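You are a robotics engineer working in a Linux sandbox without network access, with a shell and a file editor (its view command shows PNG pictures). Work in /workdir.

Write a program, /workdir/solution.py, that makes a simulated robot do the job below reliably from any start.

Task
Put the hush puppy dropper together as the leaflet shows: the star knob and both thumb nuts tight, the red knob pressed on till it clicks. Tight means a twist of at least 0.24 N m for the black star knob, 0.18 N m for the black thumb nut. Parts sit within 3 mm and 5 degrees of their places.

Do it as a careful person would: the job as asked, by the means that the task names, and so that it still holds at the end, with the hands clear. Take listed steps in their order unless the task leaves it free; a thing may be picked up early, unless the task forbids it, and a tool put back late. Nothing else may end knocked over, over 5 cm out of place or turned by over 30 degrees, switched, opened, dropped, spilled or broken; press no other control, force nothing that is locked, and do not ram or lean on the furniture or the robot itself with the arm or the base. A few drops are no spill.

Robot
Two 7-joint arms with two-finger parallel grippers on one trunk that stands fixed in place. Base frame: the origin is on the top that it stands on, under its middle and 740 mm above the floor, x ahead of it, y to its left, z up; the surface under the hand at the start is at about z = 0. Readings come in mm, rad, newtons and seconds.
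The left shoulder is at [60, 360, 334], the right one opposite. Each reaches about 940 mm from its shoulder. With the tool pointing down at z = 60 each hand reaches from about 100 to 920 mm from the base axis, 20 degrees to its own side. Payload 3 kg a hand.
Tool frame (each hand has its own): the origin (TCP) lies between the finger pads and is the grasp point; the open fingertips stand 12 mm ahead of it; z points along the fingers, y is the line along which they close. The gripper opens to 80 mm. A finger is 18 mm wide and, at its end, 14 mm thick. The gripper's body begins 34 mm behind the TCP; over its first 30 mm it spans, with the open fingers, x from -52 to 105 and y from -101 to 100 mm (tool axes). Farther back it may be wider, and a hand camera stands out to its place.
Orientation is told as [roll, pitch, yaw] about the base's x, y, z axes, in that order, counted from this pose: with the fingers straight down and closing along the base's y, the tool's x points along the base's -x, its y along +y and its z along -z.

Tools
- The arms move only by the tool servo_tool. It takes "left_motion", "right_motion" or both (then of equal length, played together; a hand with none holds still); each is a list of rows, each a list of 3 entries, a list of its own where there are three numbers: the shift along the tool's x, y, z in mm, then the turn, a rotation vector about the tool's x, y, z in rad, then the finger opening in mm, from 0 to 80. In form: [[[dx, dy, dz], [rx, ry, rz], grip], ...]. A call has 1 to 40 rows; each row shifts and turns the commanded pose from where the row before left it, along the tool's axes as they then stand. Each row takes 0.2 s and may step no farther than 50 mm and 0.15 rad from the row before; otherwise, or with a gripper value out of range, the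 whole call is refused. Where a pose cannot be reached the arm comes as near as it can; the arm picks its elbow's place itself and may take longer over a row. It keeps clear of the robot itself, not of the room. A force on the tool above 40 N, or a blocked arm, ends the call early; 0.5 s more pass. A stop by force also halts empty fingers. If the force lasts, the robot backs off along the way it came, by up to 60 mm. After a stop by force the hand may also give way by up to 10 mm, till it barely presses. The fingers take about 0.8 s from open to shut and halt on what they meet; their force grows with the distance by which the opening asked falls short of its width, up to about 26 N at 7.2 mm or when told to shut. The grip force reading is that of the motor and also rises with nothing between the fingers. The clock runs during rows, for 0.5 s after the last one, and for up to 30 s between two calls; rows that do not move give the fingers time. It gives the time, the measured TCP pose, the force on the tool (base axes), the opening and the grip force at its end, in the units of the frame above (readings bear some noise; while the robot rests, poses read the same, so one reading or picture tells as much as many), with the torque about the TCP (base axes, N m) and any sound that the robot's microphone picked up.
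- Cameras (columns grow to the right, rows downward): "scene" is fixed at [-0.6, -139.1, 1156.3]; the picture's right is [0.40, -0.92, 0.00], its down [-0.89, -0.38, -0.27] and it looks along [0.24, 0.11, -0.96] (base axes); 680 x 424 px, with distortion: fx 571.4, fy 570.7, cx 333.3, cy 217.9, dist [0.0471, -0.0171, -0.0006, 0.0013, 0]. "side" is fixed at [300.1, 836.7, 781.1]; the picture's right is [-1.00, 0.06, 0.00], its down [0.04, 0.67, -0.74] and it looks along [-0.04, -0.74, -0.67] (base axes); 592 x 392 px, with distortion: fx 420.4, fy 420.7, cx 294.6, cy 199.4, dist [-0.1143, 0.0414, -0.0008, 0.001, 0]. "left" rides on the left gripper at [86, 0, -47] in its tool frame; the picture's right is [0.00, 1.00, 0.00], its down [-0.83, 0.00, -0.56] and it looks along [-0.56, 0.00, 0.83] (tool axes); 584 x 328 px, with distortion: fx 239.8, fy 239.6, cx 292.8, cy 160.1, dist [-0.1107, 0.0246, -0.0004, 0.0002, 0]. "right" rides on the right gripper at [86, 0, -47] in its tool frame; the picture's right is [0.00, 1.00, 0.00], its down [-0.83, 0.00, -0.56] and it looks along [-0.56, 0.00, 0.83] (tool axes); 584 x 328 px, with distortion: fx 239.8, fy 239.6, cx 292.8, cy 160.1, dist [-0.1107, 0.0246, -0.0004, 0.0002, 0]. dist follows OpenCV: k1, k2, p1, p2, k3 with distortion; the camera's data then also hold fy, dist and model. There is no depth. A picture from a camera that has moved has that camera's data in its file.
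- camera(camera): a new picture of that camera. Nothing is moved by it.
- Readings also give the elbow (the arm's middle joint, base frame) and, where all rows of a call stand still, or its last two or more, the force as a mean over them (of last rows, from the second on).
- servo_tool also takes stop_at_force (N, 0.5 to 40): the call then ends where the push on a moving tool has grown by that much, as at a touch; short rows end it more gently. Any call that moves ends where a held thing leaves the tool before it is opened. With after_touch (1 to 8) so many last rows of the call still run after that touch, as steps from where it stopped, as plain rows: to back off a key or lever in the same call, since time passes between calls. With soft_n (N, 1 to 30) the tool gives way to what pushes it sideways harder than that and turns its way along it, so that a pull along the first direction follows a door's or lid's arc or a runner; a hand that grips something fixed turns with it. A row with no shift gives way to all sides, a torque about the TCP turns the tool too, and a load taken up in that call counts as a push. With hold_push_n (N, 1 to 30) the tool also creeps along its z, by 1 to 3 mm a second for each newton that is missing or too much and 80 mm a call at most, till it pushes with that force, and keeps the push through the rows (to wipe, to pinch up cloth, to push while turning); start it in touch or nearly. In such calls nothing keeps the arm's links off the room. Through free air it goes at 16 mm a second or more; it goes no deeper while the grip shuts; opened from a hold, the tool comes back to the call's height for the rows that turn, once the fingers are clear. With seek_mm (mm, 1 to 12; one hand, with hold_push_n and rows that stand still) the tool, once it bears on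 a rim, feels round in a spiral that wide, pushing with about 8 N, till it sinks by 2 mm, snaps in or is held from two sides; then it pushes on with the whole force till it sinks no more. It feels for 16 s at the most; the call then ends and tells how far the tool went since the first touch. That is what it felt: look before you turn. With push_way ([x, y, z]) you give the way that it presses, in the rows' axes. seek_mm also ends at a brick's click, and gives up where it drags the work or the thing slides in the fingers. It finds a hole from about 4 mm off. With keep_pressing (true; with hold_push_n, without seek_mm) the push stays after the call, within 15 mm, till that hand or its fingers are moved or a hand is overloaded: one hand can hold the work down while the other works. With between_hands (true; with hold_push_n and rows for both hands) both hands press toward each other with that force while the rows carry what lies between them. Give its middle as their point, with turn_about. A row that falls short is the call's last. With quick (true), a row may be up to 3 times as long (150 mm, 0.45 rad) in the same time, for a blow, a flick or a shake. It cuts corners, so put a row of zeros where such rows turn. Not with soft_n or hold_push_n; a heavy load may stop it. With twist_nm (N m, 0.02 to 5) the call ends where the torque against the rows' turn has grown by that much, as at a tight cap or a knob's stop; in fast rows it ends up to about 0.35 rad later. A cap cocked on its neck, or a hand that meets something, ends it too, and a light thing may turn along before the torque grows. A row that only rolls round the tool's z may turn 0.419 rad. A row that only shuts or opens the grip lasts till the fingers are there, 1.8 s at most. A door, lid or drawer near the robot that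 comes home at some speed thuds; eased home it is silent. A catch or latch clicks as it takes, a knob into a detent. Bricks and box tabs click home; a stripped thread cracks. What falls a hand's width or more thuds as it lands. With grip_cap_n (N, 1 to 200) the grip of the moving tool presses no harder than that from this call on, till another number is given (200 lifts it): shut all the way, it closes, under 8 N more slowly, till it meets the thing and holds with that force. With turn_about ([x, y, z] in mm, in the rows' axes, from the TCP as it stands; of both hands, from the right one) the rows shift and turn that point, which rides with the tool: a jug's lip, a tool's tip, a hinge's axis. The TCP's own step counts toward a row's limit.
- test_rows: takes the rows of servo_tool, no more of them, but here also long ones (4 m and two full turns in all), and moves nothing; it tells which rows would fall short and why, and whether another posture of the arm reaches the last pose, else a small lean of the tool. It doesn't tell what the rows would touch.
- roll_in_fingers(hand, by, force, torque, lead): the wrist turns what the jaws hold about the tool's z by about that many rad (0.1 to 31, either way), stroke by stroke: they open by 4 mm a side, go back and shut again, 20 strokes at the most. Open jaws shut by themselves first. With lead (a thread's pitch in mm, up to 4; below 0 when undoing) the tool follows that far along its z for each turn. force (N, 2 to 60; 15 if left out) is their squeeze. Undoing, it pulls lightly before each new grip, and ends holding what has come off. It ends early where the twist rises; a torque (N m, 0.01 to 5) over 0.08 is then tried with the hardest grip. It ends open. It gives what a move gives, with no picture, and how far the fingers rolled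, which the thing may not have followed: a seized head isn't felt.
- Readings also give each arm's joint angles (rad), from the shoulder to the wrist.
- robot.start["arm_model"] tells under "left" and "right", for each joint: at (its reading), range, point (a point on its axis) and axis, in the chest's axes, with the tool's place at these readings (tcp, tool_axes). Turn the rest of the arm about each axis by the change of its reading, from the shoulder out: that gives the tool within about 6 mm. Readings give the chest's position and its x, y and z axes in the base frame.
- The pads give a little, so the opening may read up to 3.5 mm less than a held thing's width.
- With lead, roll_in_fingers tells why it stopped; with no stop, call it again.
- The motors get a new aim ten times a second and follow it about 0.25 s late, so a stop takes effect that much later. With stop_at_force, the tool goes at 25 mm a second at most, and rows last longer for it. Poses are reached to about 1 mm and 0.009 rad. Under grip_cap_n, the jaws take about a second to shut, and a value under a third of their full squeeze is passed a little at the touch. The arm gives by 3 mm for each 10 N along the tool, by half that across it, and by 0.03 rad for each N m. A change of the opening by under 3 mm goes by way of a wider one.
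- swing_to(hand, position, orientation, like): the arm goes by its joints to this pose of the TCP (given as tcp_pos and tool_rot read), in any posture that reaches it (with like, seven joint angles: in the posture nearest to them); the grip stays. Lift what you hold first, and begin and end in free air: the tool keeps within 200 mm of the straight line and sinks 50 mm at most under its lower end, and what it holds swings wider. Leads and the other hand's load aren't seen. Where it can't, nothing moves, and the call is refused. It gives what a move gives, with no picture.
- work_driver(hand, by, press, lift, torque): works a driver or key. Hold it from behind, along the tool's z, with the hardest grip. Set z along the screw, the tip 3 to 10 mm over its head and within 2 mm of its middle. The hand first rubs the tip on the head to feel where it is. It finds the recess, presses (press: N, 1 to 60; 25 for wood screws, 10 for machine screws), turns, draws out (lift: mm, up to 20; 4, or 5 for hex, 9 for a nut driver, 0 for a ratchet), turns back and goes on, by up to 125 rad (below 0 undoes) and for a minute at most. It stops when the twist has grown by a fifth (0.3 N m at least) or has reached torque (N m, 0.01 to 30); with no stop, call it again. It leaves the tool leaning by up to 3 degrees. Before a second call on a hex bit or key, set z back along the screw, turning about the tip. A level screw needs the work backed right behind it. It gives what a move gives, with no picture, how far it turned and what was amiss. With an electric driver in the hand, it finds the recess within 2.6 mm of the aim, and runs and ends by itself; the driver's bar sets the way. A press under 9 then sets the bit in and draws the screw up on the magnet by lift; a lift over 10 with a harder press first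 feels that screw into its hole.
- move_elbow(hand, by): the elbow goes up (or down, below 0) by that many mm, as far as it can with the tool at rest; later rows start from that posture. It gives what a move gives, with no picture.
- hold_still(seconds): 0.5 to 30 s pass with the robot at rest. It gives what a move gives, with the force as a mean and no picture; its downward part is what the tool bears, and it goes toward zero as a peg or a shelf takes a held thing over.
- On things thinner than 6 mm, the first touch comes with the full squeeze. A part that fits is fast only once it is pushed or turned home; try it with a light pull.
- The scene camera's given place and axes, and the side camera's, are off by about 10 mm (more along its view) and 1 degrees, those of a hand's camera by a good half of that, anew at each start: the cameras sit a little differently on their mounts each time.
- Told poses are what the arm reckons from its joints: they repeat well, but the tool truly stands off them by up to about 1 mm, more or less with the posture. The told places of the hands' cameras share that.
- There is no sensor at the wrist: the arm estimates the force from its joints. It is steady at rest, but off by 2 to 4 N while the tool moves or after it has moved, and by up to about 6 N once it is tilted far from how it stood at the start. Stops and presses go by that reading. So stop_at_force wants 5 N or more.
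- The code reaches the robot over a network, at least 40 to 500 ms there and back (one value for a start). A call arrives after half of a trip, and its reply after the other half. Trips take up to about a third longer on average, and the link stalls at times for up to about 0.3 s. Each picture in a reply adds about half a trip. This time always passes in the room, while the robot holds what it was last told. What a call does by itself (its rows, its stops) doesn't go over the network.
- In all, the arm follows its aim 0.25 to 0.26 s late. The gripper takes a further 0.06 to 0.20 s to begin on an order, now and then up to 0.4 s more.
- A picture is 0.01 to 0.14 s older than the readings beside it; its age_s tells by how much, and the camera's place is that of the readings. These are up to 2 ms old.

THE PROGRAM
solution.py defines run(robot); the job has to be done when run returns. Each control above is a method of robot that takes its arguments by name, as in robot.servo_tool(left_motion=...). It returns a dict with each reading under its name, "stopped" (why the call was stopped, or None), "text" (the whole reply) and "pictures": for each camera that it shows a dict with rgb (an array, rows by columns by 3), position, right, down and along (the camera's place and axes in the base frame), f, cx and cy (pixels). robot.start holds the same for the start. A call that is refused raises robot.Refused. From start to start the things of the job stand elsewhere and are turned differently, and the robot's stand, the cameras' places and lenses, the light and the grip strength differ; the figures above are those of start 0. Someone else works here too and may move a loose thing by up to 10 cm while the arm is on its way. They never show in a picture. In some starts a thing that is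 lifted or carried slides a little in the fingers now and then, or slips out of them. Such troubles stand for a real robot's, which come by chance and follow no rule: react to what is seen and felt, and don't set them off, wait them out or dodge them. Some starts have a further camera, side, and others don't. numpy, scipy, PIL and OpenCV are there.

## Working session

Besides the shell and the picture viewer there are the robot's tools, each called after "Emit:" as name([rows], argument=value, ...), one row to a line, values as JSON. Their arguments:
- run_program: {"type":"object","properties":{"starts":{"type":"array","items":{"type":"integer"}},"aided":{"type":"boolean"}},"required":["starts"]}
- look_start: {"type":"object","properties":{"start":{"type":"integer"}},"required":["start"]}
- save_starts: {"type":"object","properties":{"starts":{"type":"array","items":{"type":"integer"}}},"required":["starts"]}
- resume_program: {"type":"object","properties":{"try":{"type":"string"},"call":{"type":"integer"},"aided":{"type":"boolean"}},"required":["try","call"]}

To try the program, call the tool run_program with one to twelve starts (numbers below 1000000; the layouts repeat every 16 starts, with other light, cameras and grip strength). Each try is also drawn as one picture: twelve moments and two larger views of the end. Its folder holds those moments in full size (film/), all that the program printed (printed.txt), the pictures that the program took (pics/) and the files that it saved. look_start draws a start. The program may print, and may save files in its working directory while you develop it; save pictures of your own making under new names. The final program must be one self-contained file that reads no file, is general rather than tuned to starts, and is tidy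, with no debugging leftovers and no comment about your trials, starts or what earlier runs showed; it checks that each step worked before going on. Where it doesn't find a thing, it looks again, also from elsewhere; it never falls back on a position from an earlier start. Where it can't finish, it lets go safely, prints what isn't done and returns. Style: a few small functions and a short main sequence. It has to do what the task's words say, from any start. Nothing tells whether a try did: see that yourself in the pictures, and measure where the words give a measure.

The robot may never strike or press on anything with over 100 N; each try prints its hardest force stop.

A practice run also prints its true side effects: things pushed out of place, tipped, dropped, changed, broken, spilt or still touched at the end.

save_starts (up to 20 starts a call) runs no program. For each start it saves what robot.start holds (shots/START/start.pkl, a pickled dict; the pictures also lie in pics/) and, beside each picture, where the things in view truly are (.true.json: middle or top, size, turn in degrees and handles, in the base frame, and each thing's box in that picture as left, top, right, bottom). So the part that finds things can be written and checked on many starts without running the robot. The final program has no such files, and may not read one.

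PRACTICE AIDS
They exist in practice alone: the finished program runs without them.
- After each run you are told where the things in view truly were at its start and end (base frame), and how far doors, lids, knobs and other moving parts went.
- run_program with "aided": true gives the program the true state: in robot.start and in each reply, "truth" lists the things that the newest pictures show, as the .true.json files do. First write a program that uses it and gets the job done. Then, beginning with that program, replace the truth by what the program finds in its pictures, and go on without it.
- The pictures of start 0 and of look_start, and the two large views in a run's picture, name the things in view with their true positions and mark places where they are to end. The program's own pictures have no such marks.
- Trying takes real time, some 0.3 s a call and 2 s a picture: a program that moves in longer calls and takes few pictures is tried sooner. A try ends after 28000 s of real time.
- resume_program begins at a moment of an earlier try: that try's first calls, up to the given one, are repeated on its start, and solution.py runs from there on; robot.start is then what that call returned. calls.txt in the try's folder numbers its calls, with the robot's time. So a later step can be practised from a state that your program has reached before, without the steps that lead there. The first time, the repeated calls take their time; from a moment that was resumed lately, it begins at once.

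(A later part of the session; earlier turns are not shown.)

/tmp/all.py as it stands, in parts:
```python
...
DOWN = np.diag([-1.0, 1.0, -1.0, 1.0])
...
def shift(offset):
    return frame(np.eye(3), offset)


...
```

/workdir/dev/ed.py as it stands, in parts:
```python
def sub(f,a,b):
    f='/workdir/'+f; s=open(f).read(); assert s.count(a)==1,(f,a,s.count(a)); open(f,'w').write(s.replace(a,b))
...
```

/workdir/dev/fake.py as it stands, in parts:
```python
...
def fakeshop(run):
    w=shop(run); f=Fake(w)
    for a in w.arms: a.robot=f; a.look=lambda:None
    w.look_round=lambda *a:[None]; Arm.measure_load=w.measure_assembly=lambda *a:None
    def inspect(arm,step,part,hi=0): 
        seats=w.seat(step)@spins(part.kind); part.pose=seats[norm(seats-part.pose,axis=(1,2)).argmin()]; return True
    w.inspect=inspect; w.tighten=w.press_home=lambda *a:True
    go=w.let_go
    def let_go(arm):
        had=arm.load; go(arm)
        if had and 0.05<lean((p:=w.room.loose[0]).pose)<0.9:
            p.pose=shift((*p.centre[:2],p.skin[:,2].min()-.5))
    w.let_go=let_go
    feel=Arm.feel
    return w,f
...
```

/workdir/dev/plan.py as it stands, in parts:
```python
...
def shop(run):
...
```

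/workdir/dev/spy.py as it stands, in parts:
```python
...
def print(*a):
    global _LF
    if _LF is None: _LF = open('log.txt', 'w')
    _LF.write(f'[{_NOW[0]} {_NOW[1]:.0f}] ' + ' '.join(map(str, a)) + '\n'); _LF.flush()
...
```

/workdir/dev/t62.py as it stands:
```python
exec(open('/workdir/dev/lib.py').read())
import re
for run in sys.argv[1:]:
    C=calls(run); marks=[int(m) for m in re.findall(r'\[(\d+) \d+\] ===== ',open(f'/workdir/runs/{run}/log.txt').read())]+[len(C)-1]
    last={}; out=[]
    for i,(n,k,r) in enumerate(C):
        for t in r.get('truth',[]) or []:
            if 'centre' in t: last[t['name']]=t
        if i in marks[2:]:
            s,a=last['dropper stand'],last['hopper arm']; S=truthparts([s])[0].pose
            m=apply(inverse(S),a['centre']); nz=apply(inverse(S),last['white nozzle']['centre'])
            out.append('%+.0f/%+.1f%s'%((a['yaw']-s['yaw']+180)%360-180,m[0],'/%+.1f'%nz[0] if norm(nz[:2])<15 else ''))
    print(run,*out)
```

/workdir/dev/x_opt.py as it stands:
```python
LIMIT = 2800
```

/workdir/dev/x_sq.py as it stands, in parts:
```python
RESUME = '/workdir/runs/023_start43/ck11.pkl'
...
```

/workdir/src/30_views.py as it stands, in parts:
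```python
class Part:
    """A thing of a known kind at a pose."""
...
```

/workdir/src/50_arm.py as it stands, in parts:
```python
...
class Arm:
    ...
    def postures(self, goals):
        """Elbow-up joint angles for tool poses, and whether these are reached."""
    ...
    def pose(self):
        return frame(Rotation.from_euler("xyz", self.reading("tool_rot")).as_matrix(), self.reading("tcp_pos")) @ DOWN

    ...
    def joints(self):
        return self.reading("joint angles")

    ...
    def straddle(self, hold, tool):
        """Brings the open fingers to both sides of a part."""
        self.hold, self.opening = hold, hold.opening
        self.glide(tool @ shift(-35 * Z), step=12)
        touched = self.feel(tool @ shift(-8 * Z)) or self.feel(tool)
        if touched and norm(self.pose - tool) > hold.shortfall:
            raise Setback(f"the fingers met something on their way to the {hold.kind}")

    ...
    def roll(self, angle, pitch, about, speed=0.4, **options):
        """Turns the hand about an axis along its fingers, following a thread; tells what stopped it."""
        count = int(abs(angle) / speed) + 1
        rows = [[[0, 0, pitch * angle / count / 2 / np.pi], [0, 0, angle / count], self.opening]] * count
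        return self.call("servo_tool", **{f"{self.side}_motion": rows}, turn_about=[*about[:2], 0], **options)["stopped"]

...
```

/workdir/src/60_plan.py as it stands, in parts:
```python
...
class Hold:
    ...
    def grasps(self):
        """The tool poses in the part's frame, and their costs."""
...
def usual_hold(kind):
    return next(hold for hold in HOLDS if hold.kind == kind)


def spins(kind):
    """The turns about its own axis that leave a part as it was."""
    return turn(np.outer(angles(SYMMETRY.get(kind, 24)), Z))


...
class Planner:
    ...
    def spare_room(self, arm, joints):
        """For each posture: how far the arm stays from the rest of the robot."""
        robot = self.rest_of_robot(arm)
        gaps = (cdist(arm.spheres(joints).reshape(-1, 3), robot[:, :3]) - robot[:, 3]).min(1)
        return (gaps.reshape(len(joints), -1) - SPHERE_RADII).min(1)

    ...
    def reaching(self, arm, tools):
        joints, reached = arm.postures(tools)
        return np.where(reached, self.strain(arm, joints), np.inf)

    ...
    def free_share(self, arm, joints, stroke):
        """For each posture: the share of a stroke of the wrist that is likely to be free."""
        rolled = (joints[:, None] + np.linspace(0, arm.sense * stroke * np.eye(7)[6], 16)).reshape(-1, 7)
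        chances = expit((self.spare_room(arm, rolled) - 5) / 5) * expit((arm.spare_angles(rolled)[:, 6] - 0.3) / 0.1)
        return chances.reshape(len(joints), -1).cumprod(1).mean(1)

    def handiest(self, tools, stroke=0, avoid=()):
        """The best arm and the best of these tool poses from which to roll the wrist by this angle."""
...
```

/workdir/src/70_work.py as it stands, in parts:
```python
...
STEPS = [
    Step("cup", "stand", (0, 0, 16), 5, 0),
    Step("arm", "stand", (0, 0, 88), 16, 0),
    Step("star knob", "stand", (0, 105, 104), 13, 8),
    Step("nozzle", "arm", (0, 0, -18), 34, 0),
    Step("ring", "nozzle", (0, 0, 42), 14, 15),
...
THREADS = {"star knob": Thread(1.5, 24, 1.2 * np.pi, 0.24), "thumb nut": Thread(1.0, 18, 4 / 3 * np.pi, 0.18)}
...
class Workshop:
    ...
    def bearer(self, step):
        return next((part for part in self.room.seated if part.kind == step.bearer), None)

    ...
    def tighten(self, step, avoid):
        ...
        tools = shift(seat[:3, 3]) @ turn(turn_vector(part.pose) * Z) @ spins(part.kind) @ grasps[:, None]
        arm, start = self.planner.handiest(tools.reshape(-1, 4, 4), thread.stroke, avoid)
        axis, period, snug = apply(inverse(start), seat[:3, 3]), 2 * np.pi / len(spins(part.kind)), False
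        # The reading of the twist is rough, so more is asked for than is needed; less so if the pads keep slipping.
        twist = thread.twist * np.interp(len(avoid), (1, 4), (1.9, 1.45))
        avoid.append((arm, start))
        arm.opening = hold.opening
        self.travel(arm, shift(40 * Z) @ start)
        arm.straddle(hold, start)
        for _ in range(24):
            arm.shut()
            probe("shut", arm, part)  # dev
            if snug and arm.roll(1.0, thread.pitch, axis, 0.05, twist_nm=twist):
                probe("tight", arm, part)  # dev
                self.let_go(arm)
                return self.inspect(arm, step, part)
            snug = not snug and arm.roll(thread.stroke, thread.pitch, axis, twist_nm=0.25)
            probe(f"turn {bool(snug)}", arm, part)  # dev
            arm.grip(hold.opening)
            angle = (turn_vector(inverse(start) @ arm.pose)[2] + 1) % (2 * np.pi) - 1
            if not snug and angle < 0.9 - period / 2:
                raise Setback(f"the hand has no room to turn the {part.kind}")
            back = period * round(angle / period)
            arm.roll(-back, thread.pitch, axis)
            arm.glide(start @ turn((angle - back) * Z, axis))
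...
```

```bash
cd /workdir && export OMP_NUM_THREADS=1 OPENBLAS_NUM_THREADS=1; sed -i 's/w.tighten=w.press_home=/w.tighten=w.square_up=w.press_home=/' dev/fake.py; cat dev/all.sh; cat > dev/t66.py <<'E'
NOMAIN=1
exec(open('/workdir/dev/plan.py').read())
for run in sys.argv[1:]:
    w=shop(run); out=[]; w.room.loose=[]
    for step in STEPS:
        seat=w.seat(step); part=Part(step.kind,seat)
        if step.kind=='red knob':
            arm,t=w.planner.handiest(w.bearer(step).pose@spins('bridge')@shift(13*Z)@DOWN); q=arm.postures(t[None])[0]
            out.append('br %s %.1f sp %.0f'%(arm.side[0],w.planner.reaching(arm,t[None])[0],w.planner.spare_room(arm,q)[0]))
        w.room.seated.append(part)
        if step.kind in THREADS:
            thread,hold=THREADS[step.kind],usual_hold(step.kind); grasps=hold.grasps[0][hold.grasps[1]<0.01]; grasps[:,2,3]=thread.height
            tools=(seat@spins(part.kind)@grasps[:,None]).reshape(-1,4,4); s=''
            for active in w.arms:
                w.planner.is_parked=lambda a:a is not active
                arm,t=w.planner.handiest(tools,thread.stroke); q=arm.postures(t[None])[0]
                s+=' %s q%.1f f%.2f c%.1f'%(arm.side[0],q[0,6],w.planner.free_share(arm,q,thread.stroke)[0],w.planner.reaching(arm,t[None])[0])
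            out.append(s)
    builtins.print(run[4:],w.room.seated[0].pose[:2,3].round(),*out,sep='|')
E
python3 dev/t66.py $(grep -o '0[0-9][0-9]_start[0-9{},]*' dev/all.sh | while read x; do eval echo $x; done) 2>&1 | grep -v -e '^found' -e '^mount' | cut -c1-220
```

```text
export OMP_NUM_THREADS=1 OPENBLAS_NUM_THREADS=1; cd /workdir
python3 $1 015_start{2,6,8,10,14,11} 008_start13 007_start0 > /tmp/o1 2>&1 & python3 $1 007_start{1,3,5,7,9,12,15} 020_start4 > /tmp/o2 2>&1; wait; cat /tmp/o1 /tmp/o2 | uniq
start2|[318. 198.]| l q1.0 f1.00 c0.3 r q-2.7 f1.00 c0.1| l q1.2 f0.99 c0.3 r q-2.8 f0.99 c0.1| r q-2.7 f0.99 c0.3 r q-2.7 f0.99 c0.3|br r 0.6 sp 87
start6|[349. 205.]| l q0.9 f1.00 c0.2 r q-2.7 f1.00 c0.1| l q1.1 f0.99 c0.3 r q-2.7 f1.00 c0.1| r q-2.7 f0.99 c0.1 r q-2.7 f0.99 c0.1|br r 0.6 sp 103
start8|[216. 104.]| r q-3.0 f0.88 c0.6 r q-3.0 f0.88 c0.6| r q-1.6 f0.63 c0.4 r q-1.6 f0.63 c0.4| l q1.1 f0.99 c0.3 r q-2.8 f0.99 c0.1|br r 0.6 sp 101
start10|[318. 210.]| l q1.0 f1.00 c0.3 r q-2.7 f1.00 c0.1| l q1.2 f0.99 c0.4 r q-2.8 f0.99 c0.1| r q-2.5 f0.97 c0.2 r q-2.5 f0.97 c0.2|br r 0.6 sp 80
start14|[340. 210.]| l q0.9 f1.00 c0.2 r q-2.6 f1.00 c0.1| l q1.3 f0.99 c0.3 r q-2.7 f0.99 c0.1| r q-2.6 f0.99 c0.1 r q-2.6 f0.99 c0.1|br r 0.6 sp 92
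start11|[339. 146.]| l q1.1 f1.00 c0.2 r q-2.8 f0.99 c0.1| l q1.0 f0.99 c0.2 r q-2.6 f0.99 c0.1| l q1.2 f0.99 c0.6 r q-2.8 f0.99 c0.1|br r 0.6 sp 138
start13|[333. 170.]| l q1.1 f1.00 c0.2 r q-2.8 f1.00 c0.1| l q1.2 f0.99 c0.2 r q-2.8 f0.99 c0.1| r q-2.7 f0.99 c0.1 r q-2.7 f0.99 c0.1|br r 0.6 sp 115
start0|[268.  33.]| l q0.9 f1.00 c0.2 r q-2.3 f1.00 c0.1| l q1.1 f0.99 c0.1 r q-2.7 f1.00 c0.2| l q1.2 f0.99 c0.5 r q-2.8 f0.99 c0.1|br r 0.6 sp 153
start1|[346. 215.]| l q1.0 f1.00 c0.2 r q-2.8 f1.00 c0.1| l q1.2 f1.00 c0.3 r q-2.6 f0.99 c0.1| r q-2.8 f0.99 c0.2 r q-2.8 f0.99 c0.2|br r 0.6 sp 100
start3|[345. 200.]| l q1.0 f1.00 c0.2 r q-2.8 f1.00 c0.1| l q1.2 f0.99 c0.3 r q-2.6 f0.99 c0.1| r q-2.8 f0.99 c0.1 r q-2.8 f0.99 c0.1|br r 0.6 sp 107
start5|[357.  77.]| l q0.9 f1.00 c0.6 r q-2.6 f1.00 c0.2| l q1.1 f0.99 c0.2 r q-2.9 f0.99 c0.1| l q1.1 f0.99 c0.1 r q-2.7 f1.00 c0.1|br r 0.6 sp 179
start7|[346. 188.]| r q-2.1 f0.94 c0.5 r q-2.1 f0.94 c0.5| l q1.3 f0.99 c0.4 r q-2.7 f0.99 c0.1| l q1.1 f0.99 c0.3 r q-2.7 f0.99 c0.1|br r 0.6 sp 105
start9|[351. 209.]| l q1.0 f1.00 c0.2 r q-2.8 f1.00 c0.1| l q1.2 f0.99 c0.3 r q-2.6 f0.99 c0.1| r q-2.8 f0.99 c0.1 r q-2.8 f0.99 c0.1|br r 0.6 sp 107
start12|[215.   1.]| l q0.8 f1.00 c0.2 r q-2.6 f1.00 c0.2| l q1.3 f0.99 c0.1 l q1.3 f0.99 c0.1| l q1.1 f0.99 c0.4 r q-2.8 f0.99 c0.1|br r 0.7 sp 122
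start15|[345. -18.]| l q0.9 f1.00 c0.1 r q-2.5 f1.00 c0.1| l q1.1 f0.99 c0.1 r q-2.8 f0.99 c0.2| l q1.2 f0.99 c0.1 r q-2.8 f0.99 c0.1|br r 0.6 sp 201
start4|[345. 200.]| l q1.0 f1.00 c0.2 r q-2.8 f1.00 c0.1| l q1.2 f0.99 c0.3 r q-2.6 f0.99 c0.1| r q-2.8 f0.99 c0.1 r q-2.8 f0.99 c0.1|br r 0.6 sp 108
```

```bash
cd /workdir && export OMP_NUM_THREADS=1 OPENBLAS_NUM_THREADS=1; cat > /tmp/e.py <<'E'
exec(open('/workdir/dev/ed.py').read())
W='src/70_work.py'
sub(W,'''        arm.straddle(hold, start)
''','''        arm.straddle(hold, start)
        [share] = self.planner.free_share(arm, arm.joints[None], thread.stroke)
        stroke = period * int(share * thread.stroke / period + 0.3)
''')
sub(W,'arm.roll(thread.stroke, thread.pitch','arm.roll(stroke, thread.pitch')
E
python3 /tmp/e.py; python3 dev/fake.py 020_start4 2>&1 | tail -12 | cut -c1-200
./build.sh dev dev/x_opt.py
```

```text
020_start4
   choose spring left total 17.2 STAGED fitter right 1.3 tilt 90 world 13 [ 0. 14. 16.]
   thumb nut ['strain right [316.  99.  71.] 102 edge -269 q6 0.44 err 0']
   sim 619 cpu 113
1846 solution.py
```

Emit:
run_program(starts=[52,56,50,47,32,49,39,44,46,51], aided=true)

```text
start 52: the program ran to its end; ended at 2095 s after 1286 calls; force stops 0; side effects: none; picture: runs/025_start52/film.png
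truly, at the start (base frame, mm): dropper stand middle [380.0, 200.0, 59.0], turned -90.0 degrees; white drip cup middle [392.0, -104.0, 21.0], turned 13.0 degrees; hopper arm middle [417.0, 371.0, 30.0], turned -114.0 degrees; white nozzle middle [211.0, 165.0, 28.0], turned 144.0 degrees; red sealing ring middle [360.0, -30.0, 19.0], turned -90.0 degrees; batter hopper middle [375.0, 556.0, 60.0], turned 143.0 degrees; valve plunger middle [445.0, 50.0, 72.0], turned -90.0 degrees; valve spring middle [461.0, -188.0, 9.0], turned 3.0 degrees; teal bridge middle [310.0, -35.0, 21.0], turned -90.0 degrees; black star knob middle [329.0, -210.0, 14.0], turned -47.0 degrees; black thumb nut middle [143.0, 232.0, 7.0], turned -73.0 degrees; black thumb nut middle [318.0, 100.0, 10.0], turned -124.0 degrees; red lift knob middle [140.0, 79.0, 19.0], turned -49.0 degrees; dropper leaflet middle [600.0, -65.0, 133.0], turned -90.0 degrees; yellow parts board middle [401.0, 437.0, 4.0], turned -87.0 degrees; yellow peg board middle [350.0, -35.0, 14.0], turned -90.0 degrees
truly, at the end (base frame, mm): dropper stand middle [380.0, 200.0, 59.0], turned -90.0 degrees; white drip cup middle [345.0, 200.0, 29.0], turned 73.0 degrees; hopper arm middle [394.0, 202.0, 110.0], turned -91.0 degrees; white nozzle middle [345.0, 204.0, 98.0], turned 116.0 degrees; red sealing ring middle [345.0, 204.0, 114.0], turned -108.0 degrees; batter hopper middle [345.0, 203.0, 168.0], turned 88.0 degrees; valve plunger middle [345.0, 203.0, 168.0], turned 48.0 degrees; valve spring middle [369.0, -95.0, 17.0], turned 61.0 degrees; teal bridge middle [313.0, -31.0, 21.0], turned -89.0 degrees; black star knob middle [450.0, 201.0, 118.0], turned 111.0 degrees; black thumb nut middle [143.0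, 232.0, 7.0], turned -73.0 degrees; black thumb nut middle [270.0, -20.0, 15.0], turned -41.0 degrees; red lift knob middle [140.0, 79.0, 19.0], turned -49.0 degrees; red napkin middle [296.0, -390.0, 26.0], its own corners [[309.0, -397.0, 14.0], [371.0, -443.0, 14.0], [275.0, -378.0, 43.0], [189.0, -328.0, 1.0]], 30% lying open; yellow t-shirt middle [311.0, 808.0, 41.0], its own corners (two of the hem, then the upper outer ends) [[231.0, 820.0, 6.0], [315.0, 835.0, 5.0], [332.0, 707.0, 5.0], [257.0, 884.0, 6.0]], the middle of its top edge [394.0, 739.0, 6.0], 16% lying open; white linen tray middle [400.0, -412.0, 13.0], turned 0.0 degrees

start 56: the program ran to its end; ended at 1723 s after 1268 calls; force stops 0; side effects: none; picture: runs/025_start56/film.png
truly, at the start (base frame, mm): dropper stand middle [180.0, 103.0, 59.0], turned 91.0 degrees; white drip cup middle [331.0, -314.0, 13.0], turned 112.0 degrees; hopper arm middle [312.0, 275.0, 30.0], turned 78.0 degrees; white nozzle middle [405.0, 108.0, 28.0], turned -22.0 degrees; red sealing ring middle [360.0, -130.0, 19.0], turned -90.0 degrees; batter hopper middle [371.0, 456.0, 60.0], turned -163.0 degrees; valve plunger middle [445.0, -50.0, 72.0], turned -90.0 degrees; valve spring middle [454.0, 40.0, 16.0], turned 115.0 degrees; teal bridge middle [310.0, -135.0, 21.0], turned -90.0 degrees; black star knob middle [249.0, -92.0, 22.0], turned 20.0 degrees; black thumb nut middle [147.0, -100.0, 7.0], turned 115.0 degrees; black thumb nut middle [189.0, -196.0, 7.0], turned 176.0 degrees; red lift knob middle [122.0, -210.0, 19.0], turned -40.0 degrees; dropper leaflet middle [601.0, -144.0, 133.0], turned -92.0 degrees; blue napkin middle [480.0, -492.0, 25.0], its own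 corners [[474.0, -530.0, 5.0], [546.0, -547.0, 11.0], [532.0, -531.0, 34.0], [450.0, -432.0, 5.0]], 23% lying open; yellow parts board middle [387.0, 355.0, 4.0], turned -92.0 degrees
truly, at the end (base frame, mm): dropper stand middle [180.0, 103.0, 59.0], turned 92.0 degrees; white drip cup middle [215.0, 104.0, 29.0], turned 53.0 degrees; hopper arm middle [167.0, 103.0, 110.0], turned 91.0 degrees; white nozzle middle [215.0, 105.0, 98.0], turned 89.0 degrees; red sealing ring middle [215.0, 106.0, 115.0], turned 12.0 degrees; batter hopper middle [215.0, 104.0, 169.0], turned 92.0 degrees; valve plunger middle [215.0, 104.0, 168.0], turned 72.0 degrees; valve spring middle [215.0, 104.0, 180.0], turned -80.0 degrees; teal bridge middle [215.0, 103.0, 202.0], turned -89.0 degrees; black star knob middle [110.0, 101.0, 118.0], turned -61.0 degrees; black thumb nut middle [213.0, 173.0, 214.0], turned 109.0 degrees; black thumb nut middle [217.0, 35.0, 214.0], turned 61.0 degrees; red lift knob middle [215.0, 104.0, 239.0], turned -140.0 degrees; yellow t-shirt middle [311.0, 708.0, 41.0], its own corners (two of the hem, then the upper outer ends) [[230.0, 720.0, 6.0], [315.0, 735.0, 5.0], [332.0, 608.0, 5.0], [257.0, 784.0, 6.0]], the middle of its top edge [394.0, 640.0, 6.0], 16% lying open; red napkin middle [296.0, -489.0, 26.0], its own corners [[309.0, -497.0, 14.0], [372.0, -543.0, 14.0], [275.0, -477.0, 43.0], [189.0, -428.0, 1.0]], 30% lying open; blue laundry basket middle [400.0, 700.0, 35.0], turned -90.0 degrees

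start 50: the program ran to its end; ended at 2070 s after 1328 calls; force stops 0; side effects: none; picture: runs/025_start50/film.png
truly, at the start (base frame, mm): dropper stand middle [353.0, 197.0, 59.0], turned -92.0 degrees; white drip cup middle [100.0, 21.0, 13.0], turned -44.0 degrees; hopper arm middle [350.0, 353.0, 30.0], turned 77.0 degrees; white nozzle middle [242.0, -128.0, 36.0], turned 171.0 degrees; red sealing ring middle [360.0, -30.0, 19.0], turned -90.0 degrees; batter hopper middle [380.0, 556.0, 60.0], turned -27.0 degrees; valve plunger middle [445.0, 50.0, 72.0], turned -90.0 degrees; valve spring middle [399.0, -130.0, 24.0], turned -115.0 degrees; teal bridge middle [310.0, -35.0, 21.0], turned -90.0 degrees; black star knob middle [302.0, -224.0, 14.0], turned -174.0 degrees; black thumb nut middle [184.0, 156.0, 7.0], turned 52.0 degrees; black thumb nut middle [234.0, -214.0, 7.0], turned -111.0 degrees; red lift knob middle [462.0, -241.0, 19.0], turned 105.0 degrees; dropper leaflet middle [609.0, -48.0, 133.0], turned -87.0 degrees; blue napkin middle [480.0, -392.0, 25.0], its own corners [[474.0, -430.0, 5.0], [546.0, -447.0, 11.0], [532.0, -431.0, 34.0], [450.0, -332.0, 5.0]], 23% lying open; white linen tray middle [400.0, -412.0, 13.0], turned 0.0 degrees
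truly, at the end (base frame, mm): dropper stand middle [354.0, 197.0, 59.0], turned -92.0 degrees; white drip cup middle [318.0, 197.0, 29.0], turned -132.0 degrees; hopper arm middle [367.0, 197.0, 110.0], turned -92.0 degrees; white nozzle middle [319.0, 198.0, 98.0], turned 106.0 degrees; red sealing ring middle [320.0, 198.0, 115.0], turned 11.0 degrees; batter hopper middle [319.0, 198.0, 169.0], turned -91.0 degrees; valve plunger middle [318.0, 198.0, 168.0], turned 45.0 degrees; valve spring middle [320.0, 197.0, 180.0], turned 40.0 degrees; teal bridge middle [319.0, 199.0, 202.0], turned -91.0 degrees; black star knob middle [423.0, 195.0, 118.0], turned 48.0 degrees; black thumb nut middle [317.0, 129.0, 214.0], turned 141.0 degrees; black thumb nut middle [320.0, 267.0, 214.0], turned 173.0 degrees; red lift knob middle [318.0, 198.0, 239.0], turned -58.0 degrees; red napkin middle [296.0, -389.0, 26.0], its own corners [[309.0, -397.0, 14.0], [371.0, -443.0, 14.0], [275.0, -377.0, 43.0], [189.0, -328.0, 1.0]], 30% lying open; yellow t-shirt middle [311.0, 808.0, 41.0], its own corners (two of the hem, then the upper outer ends) [[230.0, 820.0, 6.0], [315.0, 835.0, 5.0], [332.0, 708.0, 5.0], [257.0, 884.0, 6.0]], the middle of its top edge [394.0, 740.0, 6.0], 16% lying open; white linen tray middle [400.0, -412.0, 13.0], turned 0.0 degrees

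start 47: the program ran to its end; ended at 1940 s after 1347 calls; force stops 0; side effects: none; picture: runs/025_start47/film.png
truly, at the start (base frame, mm): dropper stand middle [380.0, -13.0, 59.0], turned -83.0 degrees; white drip cup middle [377.0, -426.0, 13.0], turned -28.0 degrees; hopper arm middle [199.0, 159.0, 30.0], turned 68.0 degrees; white nozzle middle [226.0, -460.0, 27.0], turned 135.0 degrees; red sealing ring middle [360.0, -230.0, 19.0], turned -90.0 degrees; batter hopper middle [315.0, 324.0, 60.0], turned -12.0 degrees; valve plunger middle [445.0, -150.0, 72.0], turned -90.0 degrees; valve spring middle [246.0, -285.0, 24.0], turned 89.0 degrees; teal bridge middle [310.0, -235.0, 21.0], turned -90.0 degrees; black star knob middle [168.0, 37.0, 14.0], turned 153.0 degrees; black thumb nut middle [157.0, -230.0, 7.0], turned 34.0 degrees; black thumb nut middle [373.0, -297.0, 15.0], turned 24.0 degrees; red lift knob middle [153.0, -74.0, 19.0], turned -178.0 degrees; dropper leaflet middle [606.0, -262.0, 133.0], turned -93.0 degrees; yellow peg board middle [350.0, -235.0, 14.0], turned -90.0 degrees; blue napkin middle [480.0, -593.0, 24.0], its own corners [[474.0, -631.0, 5.0], [546.0, -648.0, 10.0], [532.0, -632.0, 34.0], [450.0, -532.0, 5.0]], 23% lying open
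truly, at the end (base frame, mm): dropper stand middle [380.0, -13.0, 59.0], turned -84.0 degrees; white drip cup middle [346.0, -18.0, 29.0], turned 82.0 degrees; hopper arm middle [395.0, -12.0, 110.0], turned -83.0 degrees; white nozzle middle [346.0, -18.0, 98.0], turned 111.0 degrees; red sealing ring middle [346.0, -18.0, 115.0], turned -44.0 degrees; batter hopper middle [346.0, -17.0, 169.0], turned -84.0 degrees; valve plunger middle [346.0, -18.0, 168.0], turned 143.0 degrees; valve spring middle [344.0, -18.0, 180.0], turned 36.0 degrees; teal bridge middle [346.0, -17.0, 202.0], turned -84.0 degrees; black star knob middle [450.0, -6.0, 118.0], turned 61.0 degrees; black thumb nut middle [339.0, 51.0, 214.0], turned -71.0 degrees; black thumb nut middle [353.0, -86.0, 214.0], turned 10.0 degrees; red lift knob middle [346.0, -18.0, 239.0], turned -160.0 degrees; yellow t-shirt middle [311.0, 608.0, 41.0], its own corners (two of the hem, then the upper outer ends) [[230.0, 620.0, 6.0], [315.0, 635.0, 5.0], [332.0, 508.0, 5.0], [257.0, 684.0, 6.0]], the middle of its top edge [394.0, 540.0, 6.0], 16% lying open; blue laundry basket middle [400.0, 600.0, 35.0], turned -90.0 degrees; green t-shirt middle [501.0, 585.0, 42.0], its own corners (two of the hem, then the upper outer ends) [[528.0, 541.0, 5.0], [491.0, 580.0, 5.0], [528.0, 696.0, 5.0], [535.0, 615.0, 5.0]], the middle of its top edge [513.0, 608.0, 75.0], 16% lying open

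start 32: the program ran to its end; ended at 1860 s after 1224 calls; force stops 0; side effects: none; picture: runs/025_start32/film.png
truly, at the start (base frame, mm): dropper stand middle [303.0, 36.0, 59.0], turned -86.0 degrees; white drip cup middle [392.0, -374.0, 13.0], turned 107.0 degrees; hopper arm middle [162.0, 221.0, 30.0], turned 103.0 degrees; white nozzle middle [158.0, 84.0, 28.0], turned -17.0 degrees; red sealing ring middle [310.0, -180.0, 19.0], turned -90.0 degrees; batter hopper middle [314.0, 395.0, 60.0], turned -160.0 degrees; valve plunger middle [395.0, -100.0, 72.0], turned -90.0 degrees; valve spring middle [293.0, -77.0, 24.0], turned 102.0 degrees; teal bridge middle [260.0, -185.0, 21.0], turned -90.0 degrees; black star knob middle [309.0, -259.0, 22.0], turned -107.0 degrees; black thumb nut middle [88.0, 94.0, 7.0], turned -156.0 degrees; black thumb nut middle [369.0, -197.0, 15.0], turned 98.0 degrees; red lift knob middle [84.0, -188.0, 19.0], turned -142.0 degrees; dropper leaflet middle [567.0, -206.0, 133.0], turned -89.0 degrees; blue napkin middle [430.0, -543.0, 25.0], its own corners [[424.0, -581.0, 5.0], [496.0, -598.0, 11.0], [482.0, -582.0, 34.0], [400.0, -482.0, 5.0]], 23% lying open; white linen tray middle [350.0, -562.0, 13.0], turned 0.0 degrees
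truly, at the end (base frame, mm): dropper stand middle [303.0, 36.0, 59.0], turned -86.0 degrees; white drip cup middle [268.0, 33.0, 29.0], turned 152.0 degrees; hopper arm middle [317.0, 37.0, 110.0], turned -86.0 degrees; white nozzle middle [269.0, 34.0, 98.0], turned -75.0 degrees; red sealing ring middle [269.0, 33.0, 115.0], turned 49.0 degrees; batter hopper middle [268.0, 34.0, 169.0], turned 93.0 degrees; valve plunger middle [269.0, 34.0, 168.0], turned 47.0 degrees; valve spring middle [269.0, 34.0, 180.0], turned 149.0 degrees; teal bridge middle [268.0, 34.0, 202.0], turned -87.0 degrees; black star knob middle [373.0, 41.0, 118.0], turned 94.0 degrees; black thumb nut middle [264.0, 103.0, 214.0], turned 113.0 degrees; black thumb nut middle [272.0, -35.0, 214.0], turned -122.0 degrees; red lift knob middle [269.0, 34.0, 239.0], turned 149.0 degrees; yellow t-shirt middle [261.0, 658.0, 41.0], its own corners (two of the hem, then the upper outer ends) [[181.0, 670.0, 6.0], [265.0, 685.0, 5.0], [282.0, 557.0, 5.0], [207.0, 734.0, 6.0]], the middle of its top edge [344.0, 589.0, 6.0], 16% lying open; blue laundry basket middle [350.0, 650.0, 35.0], turned -90.0 degrees; green t-shirt middle [451.0, 635.0, 42.0], its own corners (two of the hem, then the upper outer ends) [[478.0, 591.0, 5.0], [441.0, 630.0, 5.0], [478.0, 746.0, 5.0], [486.0, 664.0, 5.0]], the middle of its top edge [463.0, 657.0, 75.0], 16% lying open

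start 49: the program ran to its end; ended at 1691 s after 1213 calls; force stops 0; side effects: none; picture: runs/025_start49/film.png
truly, at the start (base frame, mm): dropper stand middle [380.0, 215.0, 59.0], turned -90.0 degrees; white drip cup middle [435.0, -115.0, 21.0], turned -90.0 degrees; hopper arm middle [254.0, 387.0, 30.0], turned -98.0 degrees; white nozzle middle [247.0, 86.0, 36.0], turned 138.0 degrees; red sealing ring middle [360.0, -30.0, 19.0], turned -90.0 degrees; batter hopper middle [283.0, 622.0, 45.0], turned -5.0 degrees; valve plunger middle [445.0, 50.0, 72.0], turned -90.0 degrees; valve spring middle [414.0, -236.0, 16.0], turned -62.0 degrees; teal bridge middle [310.0, -35.0, 21.0], turned -90.0 degrees; black star knob middle [209.0, 172.0, 14.0], turned 152.0 degrees; black thumb nut middle [226.0, -220.0, 7.0], turned -117.0 degrees; black thumb nut middle [364.0, -167.0, 11.0], turned -16.0 degrees; red lift knob middle [173.0, -137.0, 19.0], turned -164.0 degrees; dropper leaflet middle [609.0, -62.0, 133.0], turned -91.0 degrees; yellow parts board middle [356.0, 452.0, 4.0], turned -81.0 degrees; yellow peg board middle [350.0, -35.0, 14.0], turned -90.0 degrees
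truly, at the end (base frame, mm): dropper stand middle [380.0, 215.0, 59.0], turned -90.0 degrees; white drip cup middle [346.0, 215.0, 29.0], turned -46.0 degrees; hopper arm middle [395.0, 215.0, 110.0], turned -90.0 degrees; white nozzle middle [345.0, 215.0, 98.0], turned -162.0 degrees; red sealing ring middle [344.0, 216.0, 115.0], turned -13.0 degrees; batter hopper middle [346.0, 216.0, 169.0], turned 91.0 degrees; valve plunger middle [345.0, 216.0, 168.0], turned 60.0 degrees; valve spring middle [346.0, 215.0, 180.0], turned 179.0 degrees; teal bridge middle [346.0, 216.0, 202.0], turned -88.0 degrees; black star knob middle [450.0, 215.0, 118.0], turned 43.0 degrees; black thumb nut middle [347.0, 147.0, 214.0], turned 139.0 degrees; black thumb nut middle [345.0, 285.0, 214.0], turned -146.0 degrees; red lift knob middle [345.0, 216.0, 239.0], turned 121.0 degrees; red napkin middle [296.0, -389.0, 26.0], its own corners [[309.0, -397.0, 14.0], [371.0, -443.0, 14.0], [275.0, -377.0, 43.0], [189.0, -328.0, 1.0]], 30% lying open; yellow t-shirt middle [311.0, 810.0, 41.0], its own corners (two of the hem, then the upper outer ends) [[230.0, 822.0, 6.0], [315.0, 837.0, 5.0], [331.0, 709.0, 5.0], [257.0, 888.0, 6.0]], the middle of its top edge [394.0, 742.0, 6.0], 16% lying open; white linen tray middle [400.0, -412.0, 13.0], turned 0.0 degrees

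start 39: the program ran to its end; ended at 2222 s after 1258 calls; force stops 1, the hardest at 40 N; side effects: none; picture: runs/025_start39/film.png
truly, at the start (base frame, mm): dropper stand middle [314.0, 201.0, 59.0], turned 68.0 degrees; white drip cup middle [196.0, 2.0, 17.0], turned -2.0 degrees; hopper arm middle [309.0, 375.0, 30.0], turned -90.0 degrees; white nozzle middle [451.0, -58.0, 36.0], turned 31.0 degrees; red sealing ring middle [360.0, -30.0, 19.0], turned -90.0 degrees; batter hopper middle [408.0, 538.0, 60.0], turned -93.0 degrees; valve plunger middle [445.0, 50.0, 72.0], turned -90.0 degrees; valve spring middle [361.0, -81.0, 24.0], turned -164.0 degrees; teal bridge middle [310.0, -35.0, 21.0], turned -90.0 degrees; black star knob middle [163.0, 124.0, 14.0], turned -154.0 degrees; black thumb nut middle [379.0, -198.0, 7.0], turned -120.0 degrees; black thumb nut middle [276.0, -214.0, 7.0], turned -29.0 degrees; red lift knob middle [180.0, -211.0, 19.0], turned 152.0 degrees; dropper leaflet middle [613.0, -12.0, 133.0], turned -93.0 degrees; yellow parts board middle [350.0, 435.0, 4.0], turned -90.0 degrees
truly, at the end (base frame, mm): dropper stand middle [313.0, 201.0, 59.0], turned 69.0 degrees; white drip cup middle [346.0, 188.0, 29.0], turned -87.0 degrees; hopper arm middle [300.0, 206.0, 110.0], turned 69.0 degrees; white nozzle middle [346.0, 189.0, 98.0], turned -117.0 degrees; red sealing ring middle [347.0, 190.0, 114.0], turned -105.0 degrees; batter hopper middle [346.0, 188.0, 168.0], turned -112.0 degrees; valve plunger middle [346.0, 189.0, 168.0], turned 35.0 degrees; valve spring middle [347.0, 189.0, 180.0], turned 154.0 degrees; teal bridge middle [346.0, 188.0, 202.0], turned -112.0 degrees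; black star knob middle [248.0, 226.0, 118.0], turned -129.0 degrees; black thumb nut middle [320.0, 124.0, 214.0], turned -134.0 degrees; black thumb nut middle [372.0, 252.0, 214.0], turned -118.0 degrees; red lift knob middle [346.0, 189.0, 239.0], turned 99.0 degrees; red napkin middle [296.0, -389.0, 26.0], its own corners [[309.0, -397.0, 14.0], [371.0, -443.0, 14.0], [275.0, -377.0, 43.0], [189.0, -328.0, 1.0]], 30% lying open; yellow t-shirt middle [311.0, 808.0, 41.0], its own corners (two of the hem, then the upper outer ends) [[230.0, 820.0, 6.0], [315.0, 835.0, 5.0], [332.0, 708.0, 5.0], [257.0, 884.0, 6.0]], the middle of its top edge [394.0, 740.0, 6.0], 16% lying open; white linen tray middle [400.0, -412.0, 13.0], turned 0.0 degrees

start 44: the program ran to its end; ended at 1907 s after 1317 calls; force stops 0; side effects: none; picture: runs/025_start44/film.png
truly, at the start (base frame, mm): dropper stand middle [250.0, -7.0, 59.0], turned -103.0 degrees; white drip cup middle [374.0, -318.0, 21.0], turned -89.0 degrees; hopper arm middle [184.0, 187.0, 29.0], turned -26.0 degrees; white nozzle middle [546.0, 1.0, 28.0], turned -95.0 degrees; red sealing ring middle [360.0, -230.0, 19.0], turned -90.0 degrees; batter hopper middle [408.0, 335.0, 60.0], turned 164.0 degrees; valve plunger middle [445.0, -150.0, 72.0], turned -90.0 degrees; valve spring middle [449.0, 16.0, 16.0], turned 109.0 degrees; teal bridge middle [310.0, -235.0, 21.0], turned -90.0 degrees; black star knob middle [184.0, -135.0, 14.0], turned -12.0 degrees; black thumb nut middle [352.0, -441.0, 7.0], turned 132.0 degrees; black thumb nut middle [444.0, -457.0, 7.0], turned 18.0 degrees; red lift knob middle [262.0, -398.0, 19.0], turned -110.0 degrees; blue napkin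 middle [480.0, -592.0, 25.0], its own corners [[474.0, -630.0, 5.0], [546.0, -647.0, 11.0], [532.0, -631.0, 34.0], [450.0, -532.0, 5.0]], 23% lying open; dropper leaflet middle [600.0, -265.0, 133.0], turned -90.0 degrees; white linen tray middle [400.0, -612.0, 13.0], turned 0.0 degrees
truly, at the end (base frame, mm): dropper stand middle [250.0, -7.0, 59.0], turned -103.0 degrees; white drip cup middle [215.0, 2.0, 29.0], turned 9.0 degrees; hopper arm middle [264.0, -11.0, 110.0], turned -103.0 degrees; white nozzle middle [216.0, 1.0, 98.0], turned 65.0 degrees; red sealing ring middle [217.0, 1.0, 115.0], turned -63.0 degrees; batter hopper middle [217.0, 1.0, 169.0], turned -104.0 degrees; valve plunger middle [216.0, 1.0, 168.0], turned -108.0 degrees; valve spring middle [217.0, 1.0, 180.0], turned 121.0 degrees; teal bridge middle [217.0, 2.0, 202.0], turned -103.0 degrees; black star knob middle [318.0, -22.0, 118.0], turned -30.0 degrees; black thumb nut middle [200.0, -66.0, 214.0], turned 56.0 degrees; black thumb nut middle [233.0, 68.0, 214.0], turned -146.0 degrees; red lift knob middle [217.0, 1.0, 239.0], turned -96.0 degrees; yellow t-shirt middle [311.0, 608.0, 41.0], its own corners (two of the hem, then the upper outer ends) [[230.0, 620.0, 6.0], [315.0, 635.0, 5.0], [332.0, 508.0, 5.0], [257.0, 684.0, 6.0]], the middle of its top edge [394.0, 540.0, 6.0], 16% lying open; blue laundry basket middle [400.0, 600.0, 35.0], turned -90.0 degrees; green t-shirt middle [501.0, 585.0, 42.0], its own corners (two of the hem, then the upper outer ends) [[528.0, 541.0, 5.0], [491.0, 580.0, 5.0], [528.0, 696.0, 5.0], [535.0, 615.0, 5.0]], the middle of its top edge [513.0, 608.0, 75.0], 16% lying open

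start 46: the program ran to its end; ended at 1710 s after 1222 calls; force stops 0; side effects: none; picture: runs/025_start46/film.png
truly, at the start (base frame, mm): dropper stand middle [375.0, 203.0, 59.0], turned -101.0 degrees; white drip cup middle [336.0, -185.0, 17.0], turned 73.0 degrees; hopper arm middle [309.0, 375.0, 30.0], turned -90.0 degrees; white nozzle middle [364.0, -107.0, 36.0], turned -178.0 degrees; red sealing ring middle [360.0, -30.0, 19.0], turned -90.0 degrees; batter hopper middle [397.0, 558.0, 60.0], turned 14.0 degrees; valve plunger middle [445.0, 50.0, 72.0], turned -90.0 degrees; valve spring middle [170.0, 82.0, 16.0], turned 98.0 degrees; teal bridge middle [310.0, -35.0, 21.0], turned -90.0 degrees; black star knob middle [228.0, 127.0, 14.0], turned -118.0 degrees; black thumb nut middle [208.0, 274.0, 7.0], turned -146.0 degrees; black thumb nut middle [417.0, -177.0, 7.0], turned 41.0 degrees; red lift knob middle [218.0, -218.0, 19.0], turned 152.0 degrees; dropper leaflet middle [611.0, -48.0, 133.0], turned -89.0 degrees; blue napkin middle [480.0, -393.0, 25.0], its own corners [[474.0, -431.0, 5.0], [546.0, -448.0, 11.0], [532.0, -432.0, 34.0], [450.0, -332.0, 5.0]], 23% lying open; yellow peg board middle [350.0, -35.0, 14.0], turned -90.0 degrees
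truly, at the end (base frame, mm): dropper stand middle [375.0, 203.0, 59.0], turned -101.0 degrees; white drip cup middle [341.0, 210.0, 29.0], turned -90.0 degrees; hopper arm middle [389.0, 201.0, 110.0], turned -101.0 degrees; white nozzle middle [341.0, 210.0, 98.0], turned 139.0 degrees; red sealing ring middle [342.0, 210.0, 115.0], turned -108.0 degrees; batter hopper middle [341.0, 210.0, 169.0], turned 80.0 degrees; valve plunger middle [341.0, 210.0, 168.0], turned 41.0 degrees; valve spring middle [342.0, 210.0, 180.0], turned 87.0 degrees; teal bridge middle [341.0, 211.0, 202.0], turned -100.0 degrees; black star knob middle [444.0, 190.0, 118.0], turned 42.0 degrees; black thumb nut middle [329.0, 142.0, 214.0], turned 172.0 degrees; black thumb nut middle [354.0, 278.0, 214.0], turned 90.0 degrees; red lift knob middle [341.0, 210.0, 239.0], turned 84.0 degrees; red napkin middle [296.0, -390.0, 26.0], its own corners [[309.0, -397.0, 14.0], [371.0, -443.0, 14.0], [275.0, -378.0, 43.0], [189.0, -328.0, 1.0]], 30% lying open; yellow t-shirt middle [311.0, 808.0, 41.0], its own corners (two of the hem, then the upper outer ends) [[231.0, 820.0, 6.0], [315.0, 835.0, 5.0], [332.0, 707.0, 5.0], [257.0, 884.0, 6.0]], the middle of its top edge [394.0, 739.0, 6.0], 16% lying open; white linen tray middle [400.0, -412.0, 13.0], turned 0.0 degrees

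start 51: the program ran to its end; ended at 1820 s after 1030 calls; force stops 0; side effects: none; picture: runs/025_start51/film.png
truly, at the start (base frame, mm): dropper stand middle [380.0, 200.0, 59.0], turned -90.0 degrees; white drip cup middle [375.0, 83.0, 21.0], turned -26.0 degrees; hopper arm middle [309.0, 375.0, 30.0], turned -90.0 degrees; white nozzle middle [245.0, 279.0, 28.0], turned 164.0 degrees; red sealing ring middle [360.0, -30.0, 19.0], turned -90.0 degrees; batter hopper middle [299.0, 557.0, 60.0], turned -74.0 degrees; valve plunger middle [445.0, 50.0, 72.0], turned -90.0 degrees; valve spring middle [152.0, 103.0, 16.0], turned -72.0 degrees; teal bridge middle [310.0, -35.0, 21.0], turned -90.0 degrees; black star knob middle [293.0, -239.0, 14.0], turned 77.0 degrees; black thumb nut middle [397.0, -224.0, 7.0], turned 72.0 degrees; black thumb nut middle [103.0, 4.0, 7.0], turned 36.0 degrees; red lift knob middle [162.0, 15.0, 19.0], turned -66.0 degrees; dropper leaflet middle [601.0, -35.0, 133.0], turned -91.0 degrees; yellow peg board middle [350.0, -35.0, 14.0], turned -90.0 degrees; yellow parts board middle [350.0, 435.0, 4.0], turned -90.0 degrees
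truly, at the end (base frame, mm): dropper stand middle [380.0, 200.0, 59.0], turned -90.0 degrees; white drip cup middle [345.0, 201.0, 29.0], turned -88.0 degrees; hopper arm middle [394.0, 199.0, 110.0], turned -90.0 degrees; white nozzle middle [245.0, 279.0, 28.0], turned 164.0 degrees; red sealing ring middle [360.0, -30.0, 19.0], turned -90.0 degrees; batter hopper middle [299.0, 557.0, 60.0], turned -74.0 degrees; valve plunger middle [445.0, 50.0, 72.0], turned -90.0 degrees; valve spring middle [152.0, 103.0, 16.0], turned -72.0 degrees; teal bridge middle [310.0, -35.0, 21.0], turned -90.0 degrees; black star knob middle [293.0, -239.0, 14.0], turned 77.0 degrees; black thumb nut middle [397.0, -224.0, 7.0], turned 72.0 degrees; black thumb nut middle [103.0, 4.0, 7.0], turned 36.0 degrees; red lift knob middle [162.0, 15.0, 19.0], turned -66.0 degrees; red napkin middle [296.0, -390.0, 26.0], its own corners [[309.0, -397.0, 14.0], [371.0, -443.0, 14.0], [275.0, -378.0, 43.0], [189.0, -328.0, 1.0]], 30% lying open; yellow t-shirt middle [311.0, 808.0, 41.0], its own corners (two of the hem, then the upper outer ends) [[231.0, 820.0, 6.0], [315.0, 835.0, 5.0], [332.0, 707.0, 5.0], [257.0, 884.0, 6.0]], the middle of its top edge [394.0, 739.0, 6.0], 16% lying open; white linen tray middle [400.0, -412.0, 13.0], turned 0.0 degrees
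```

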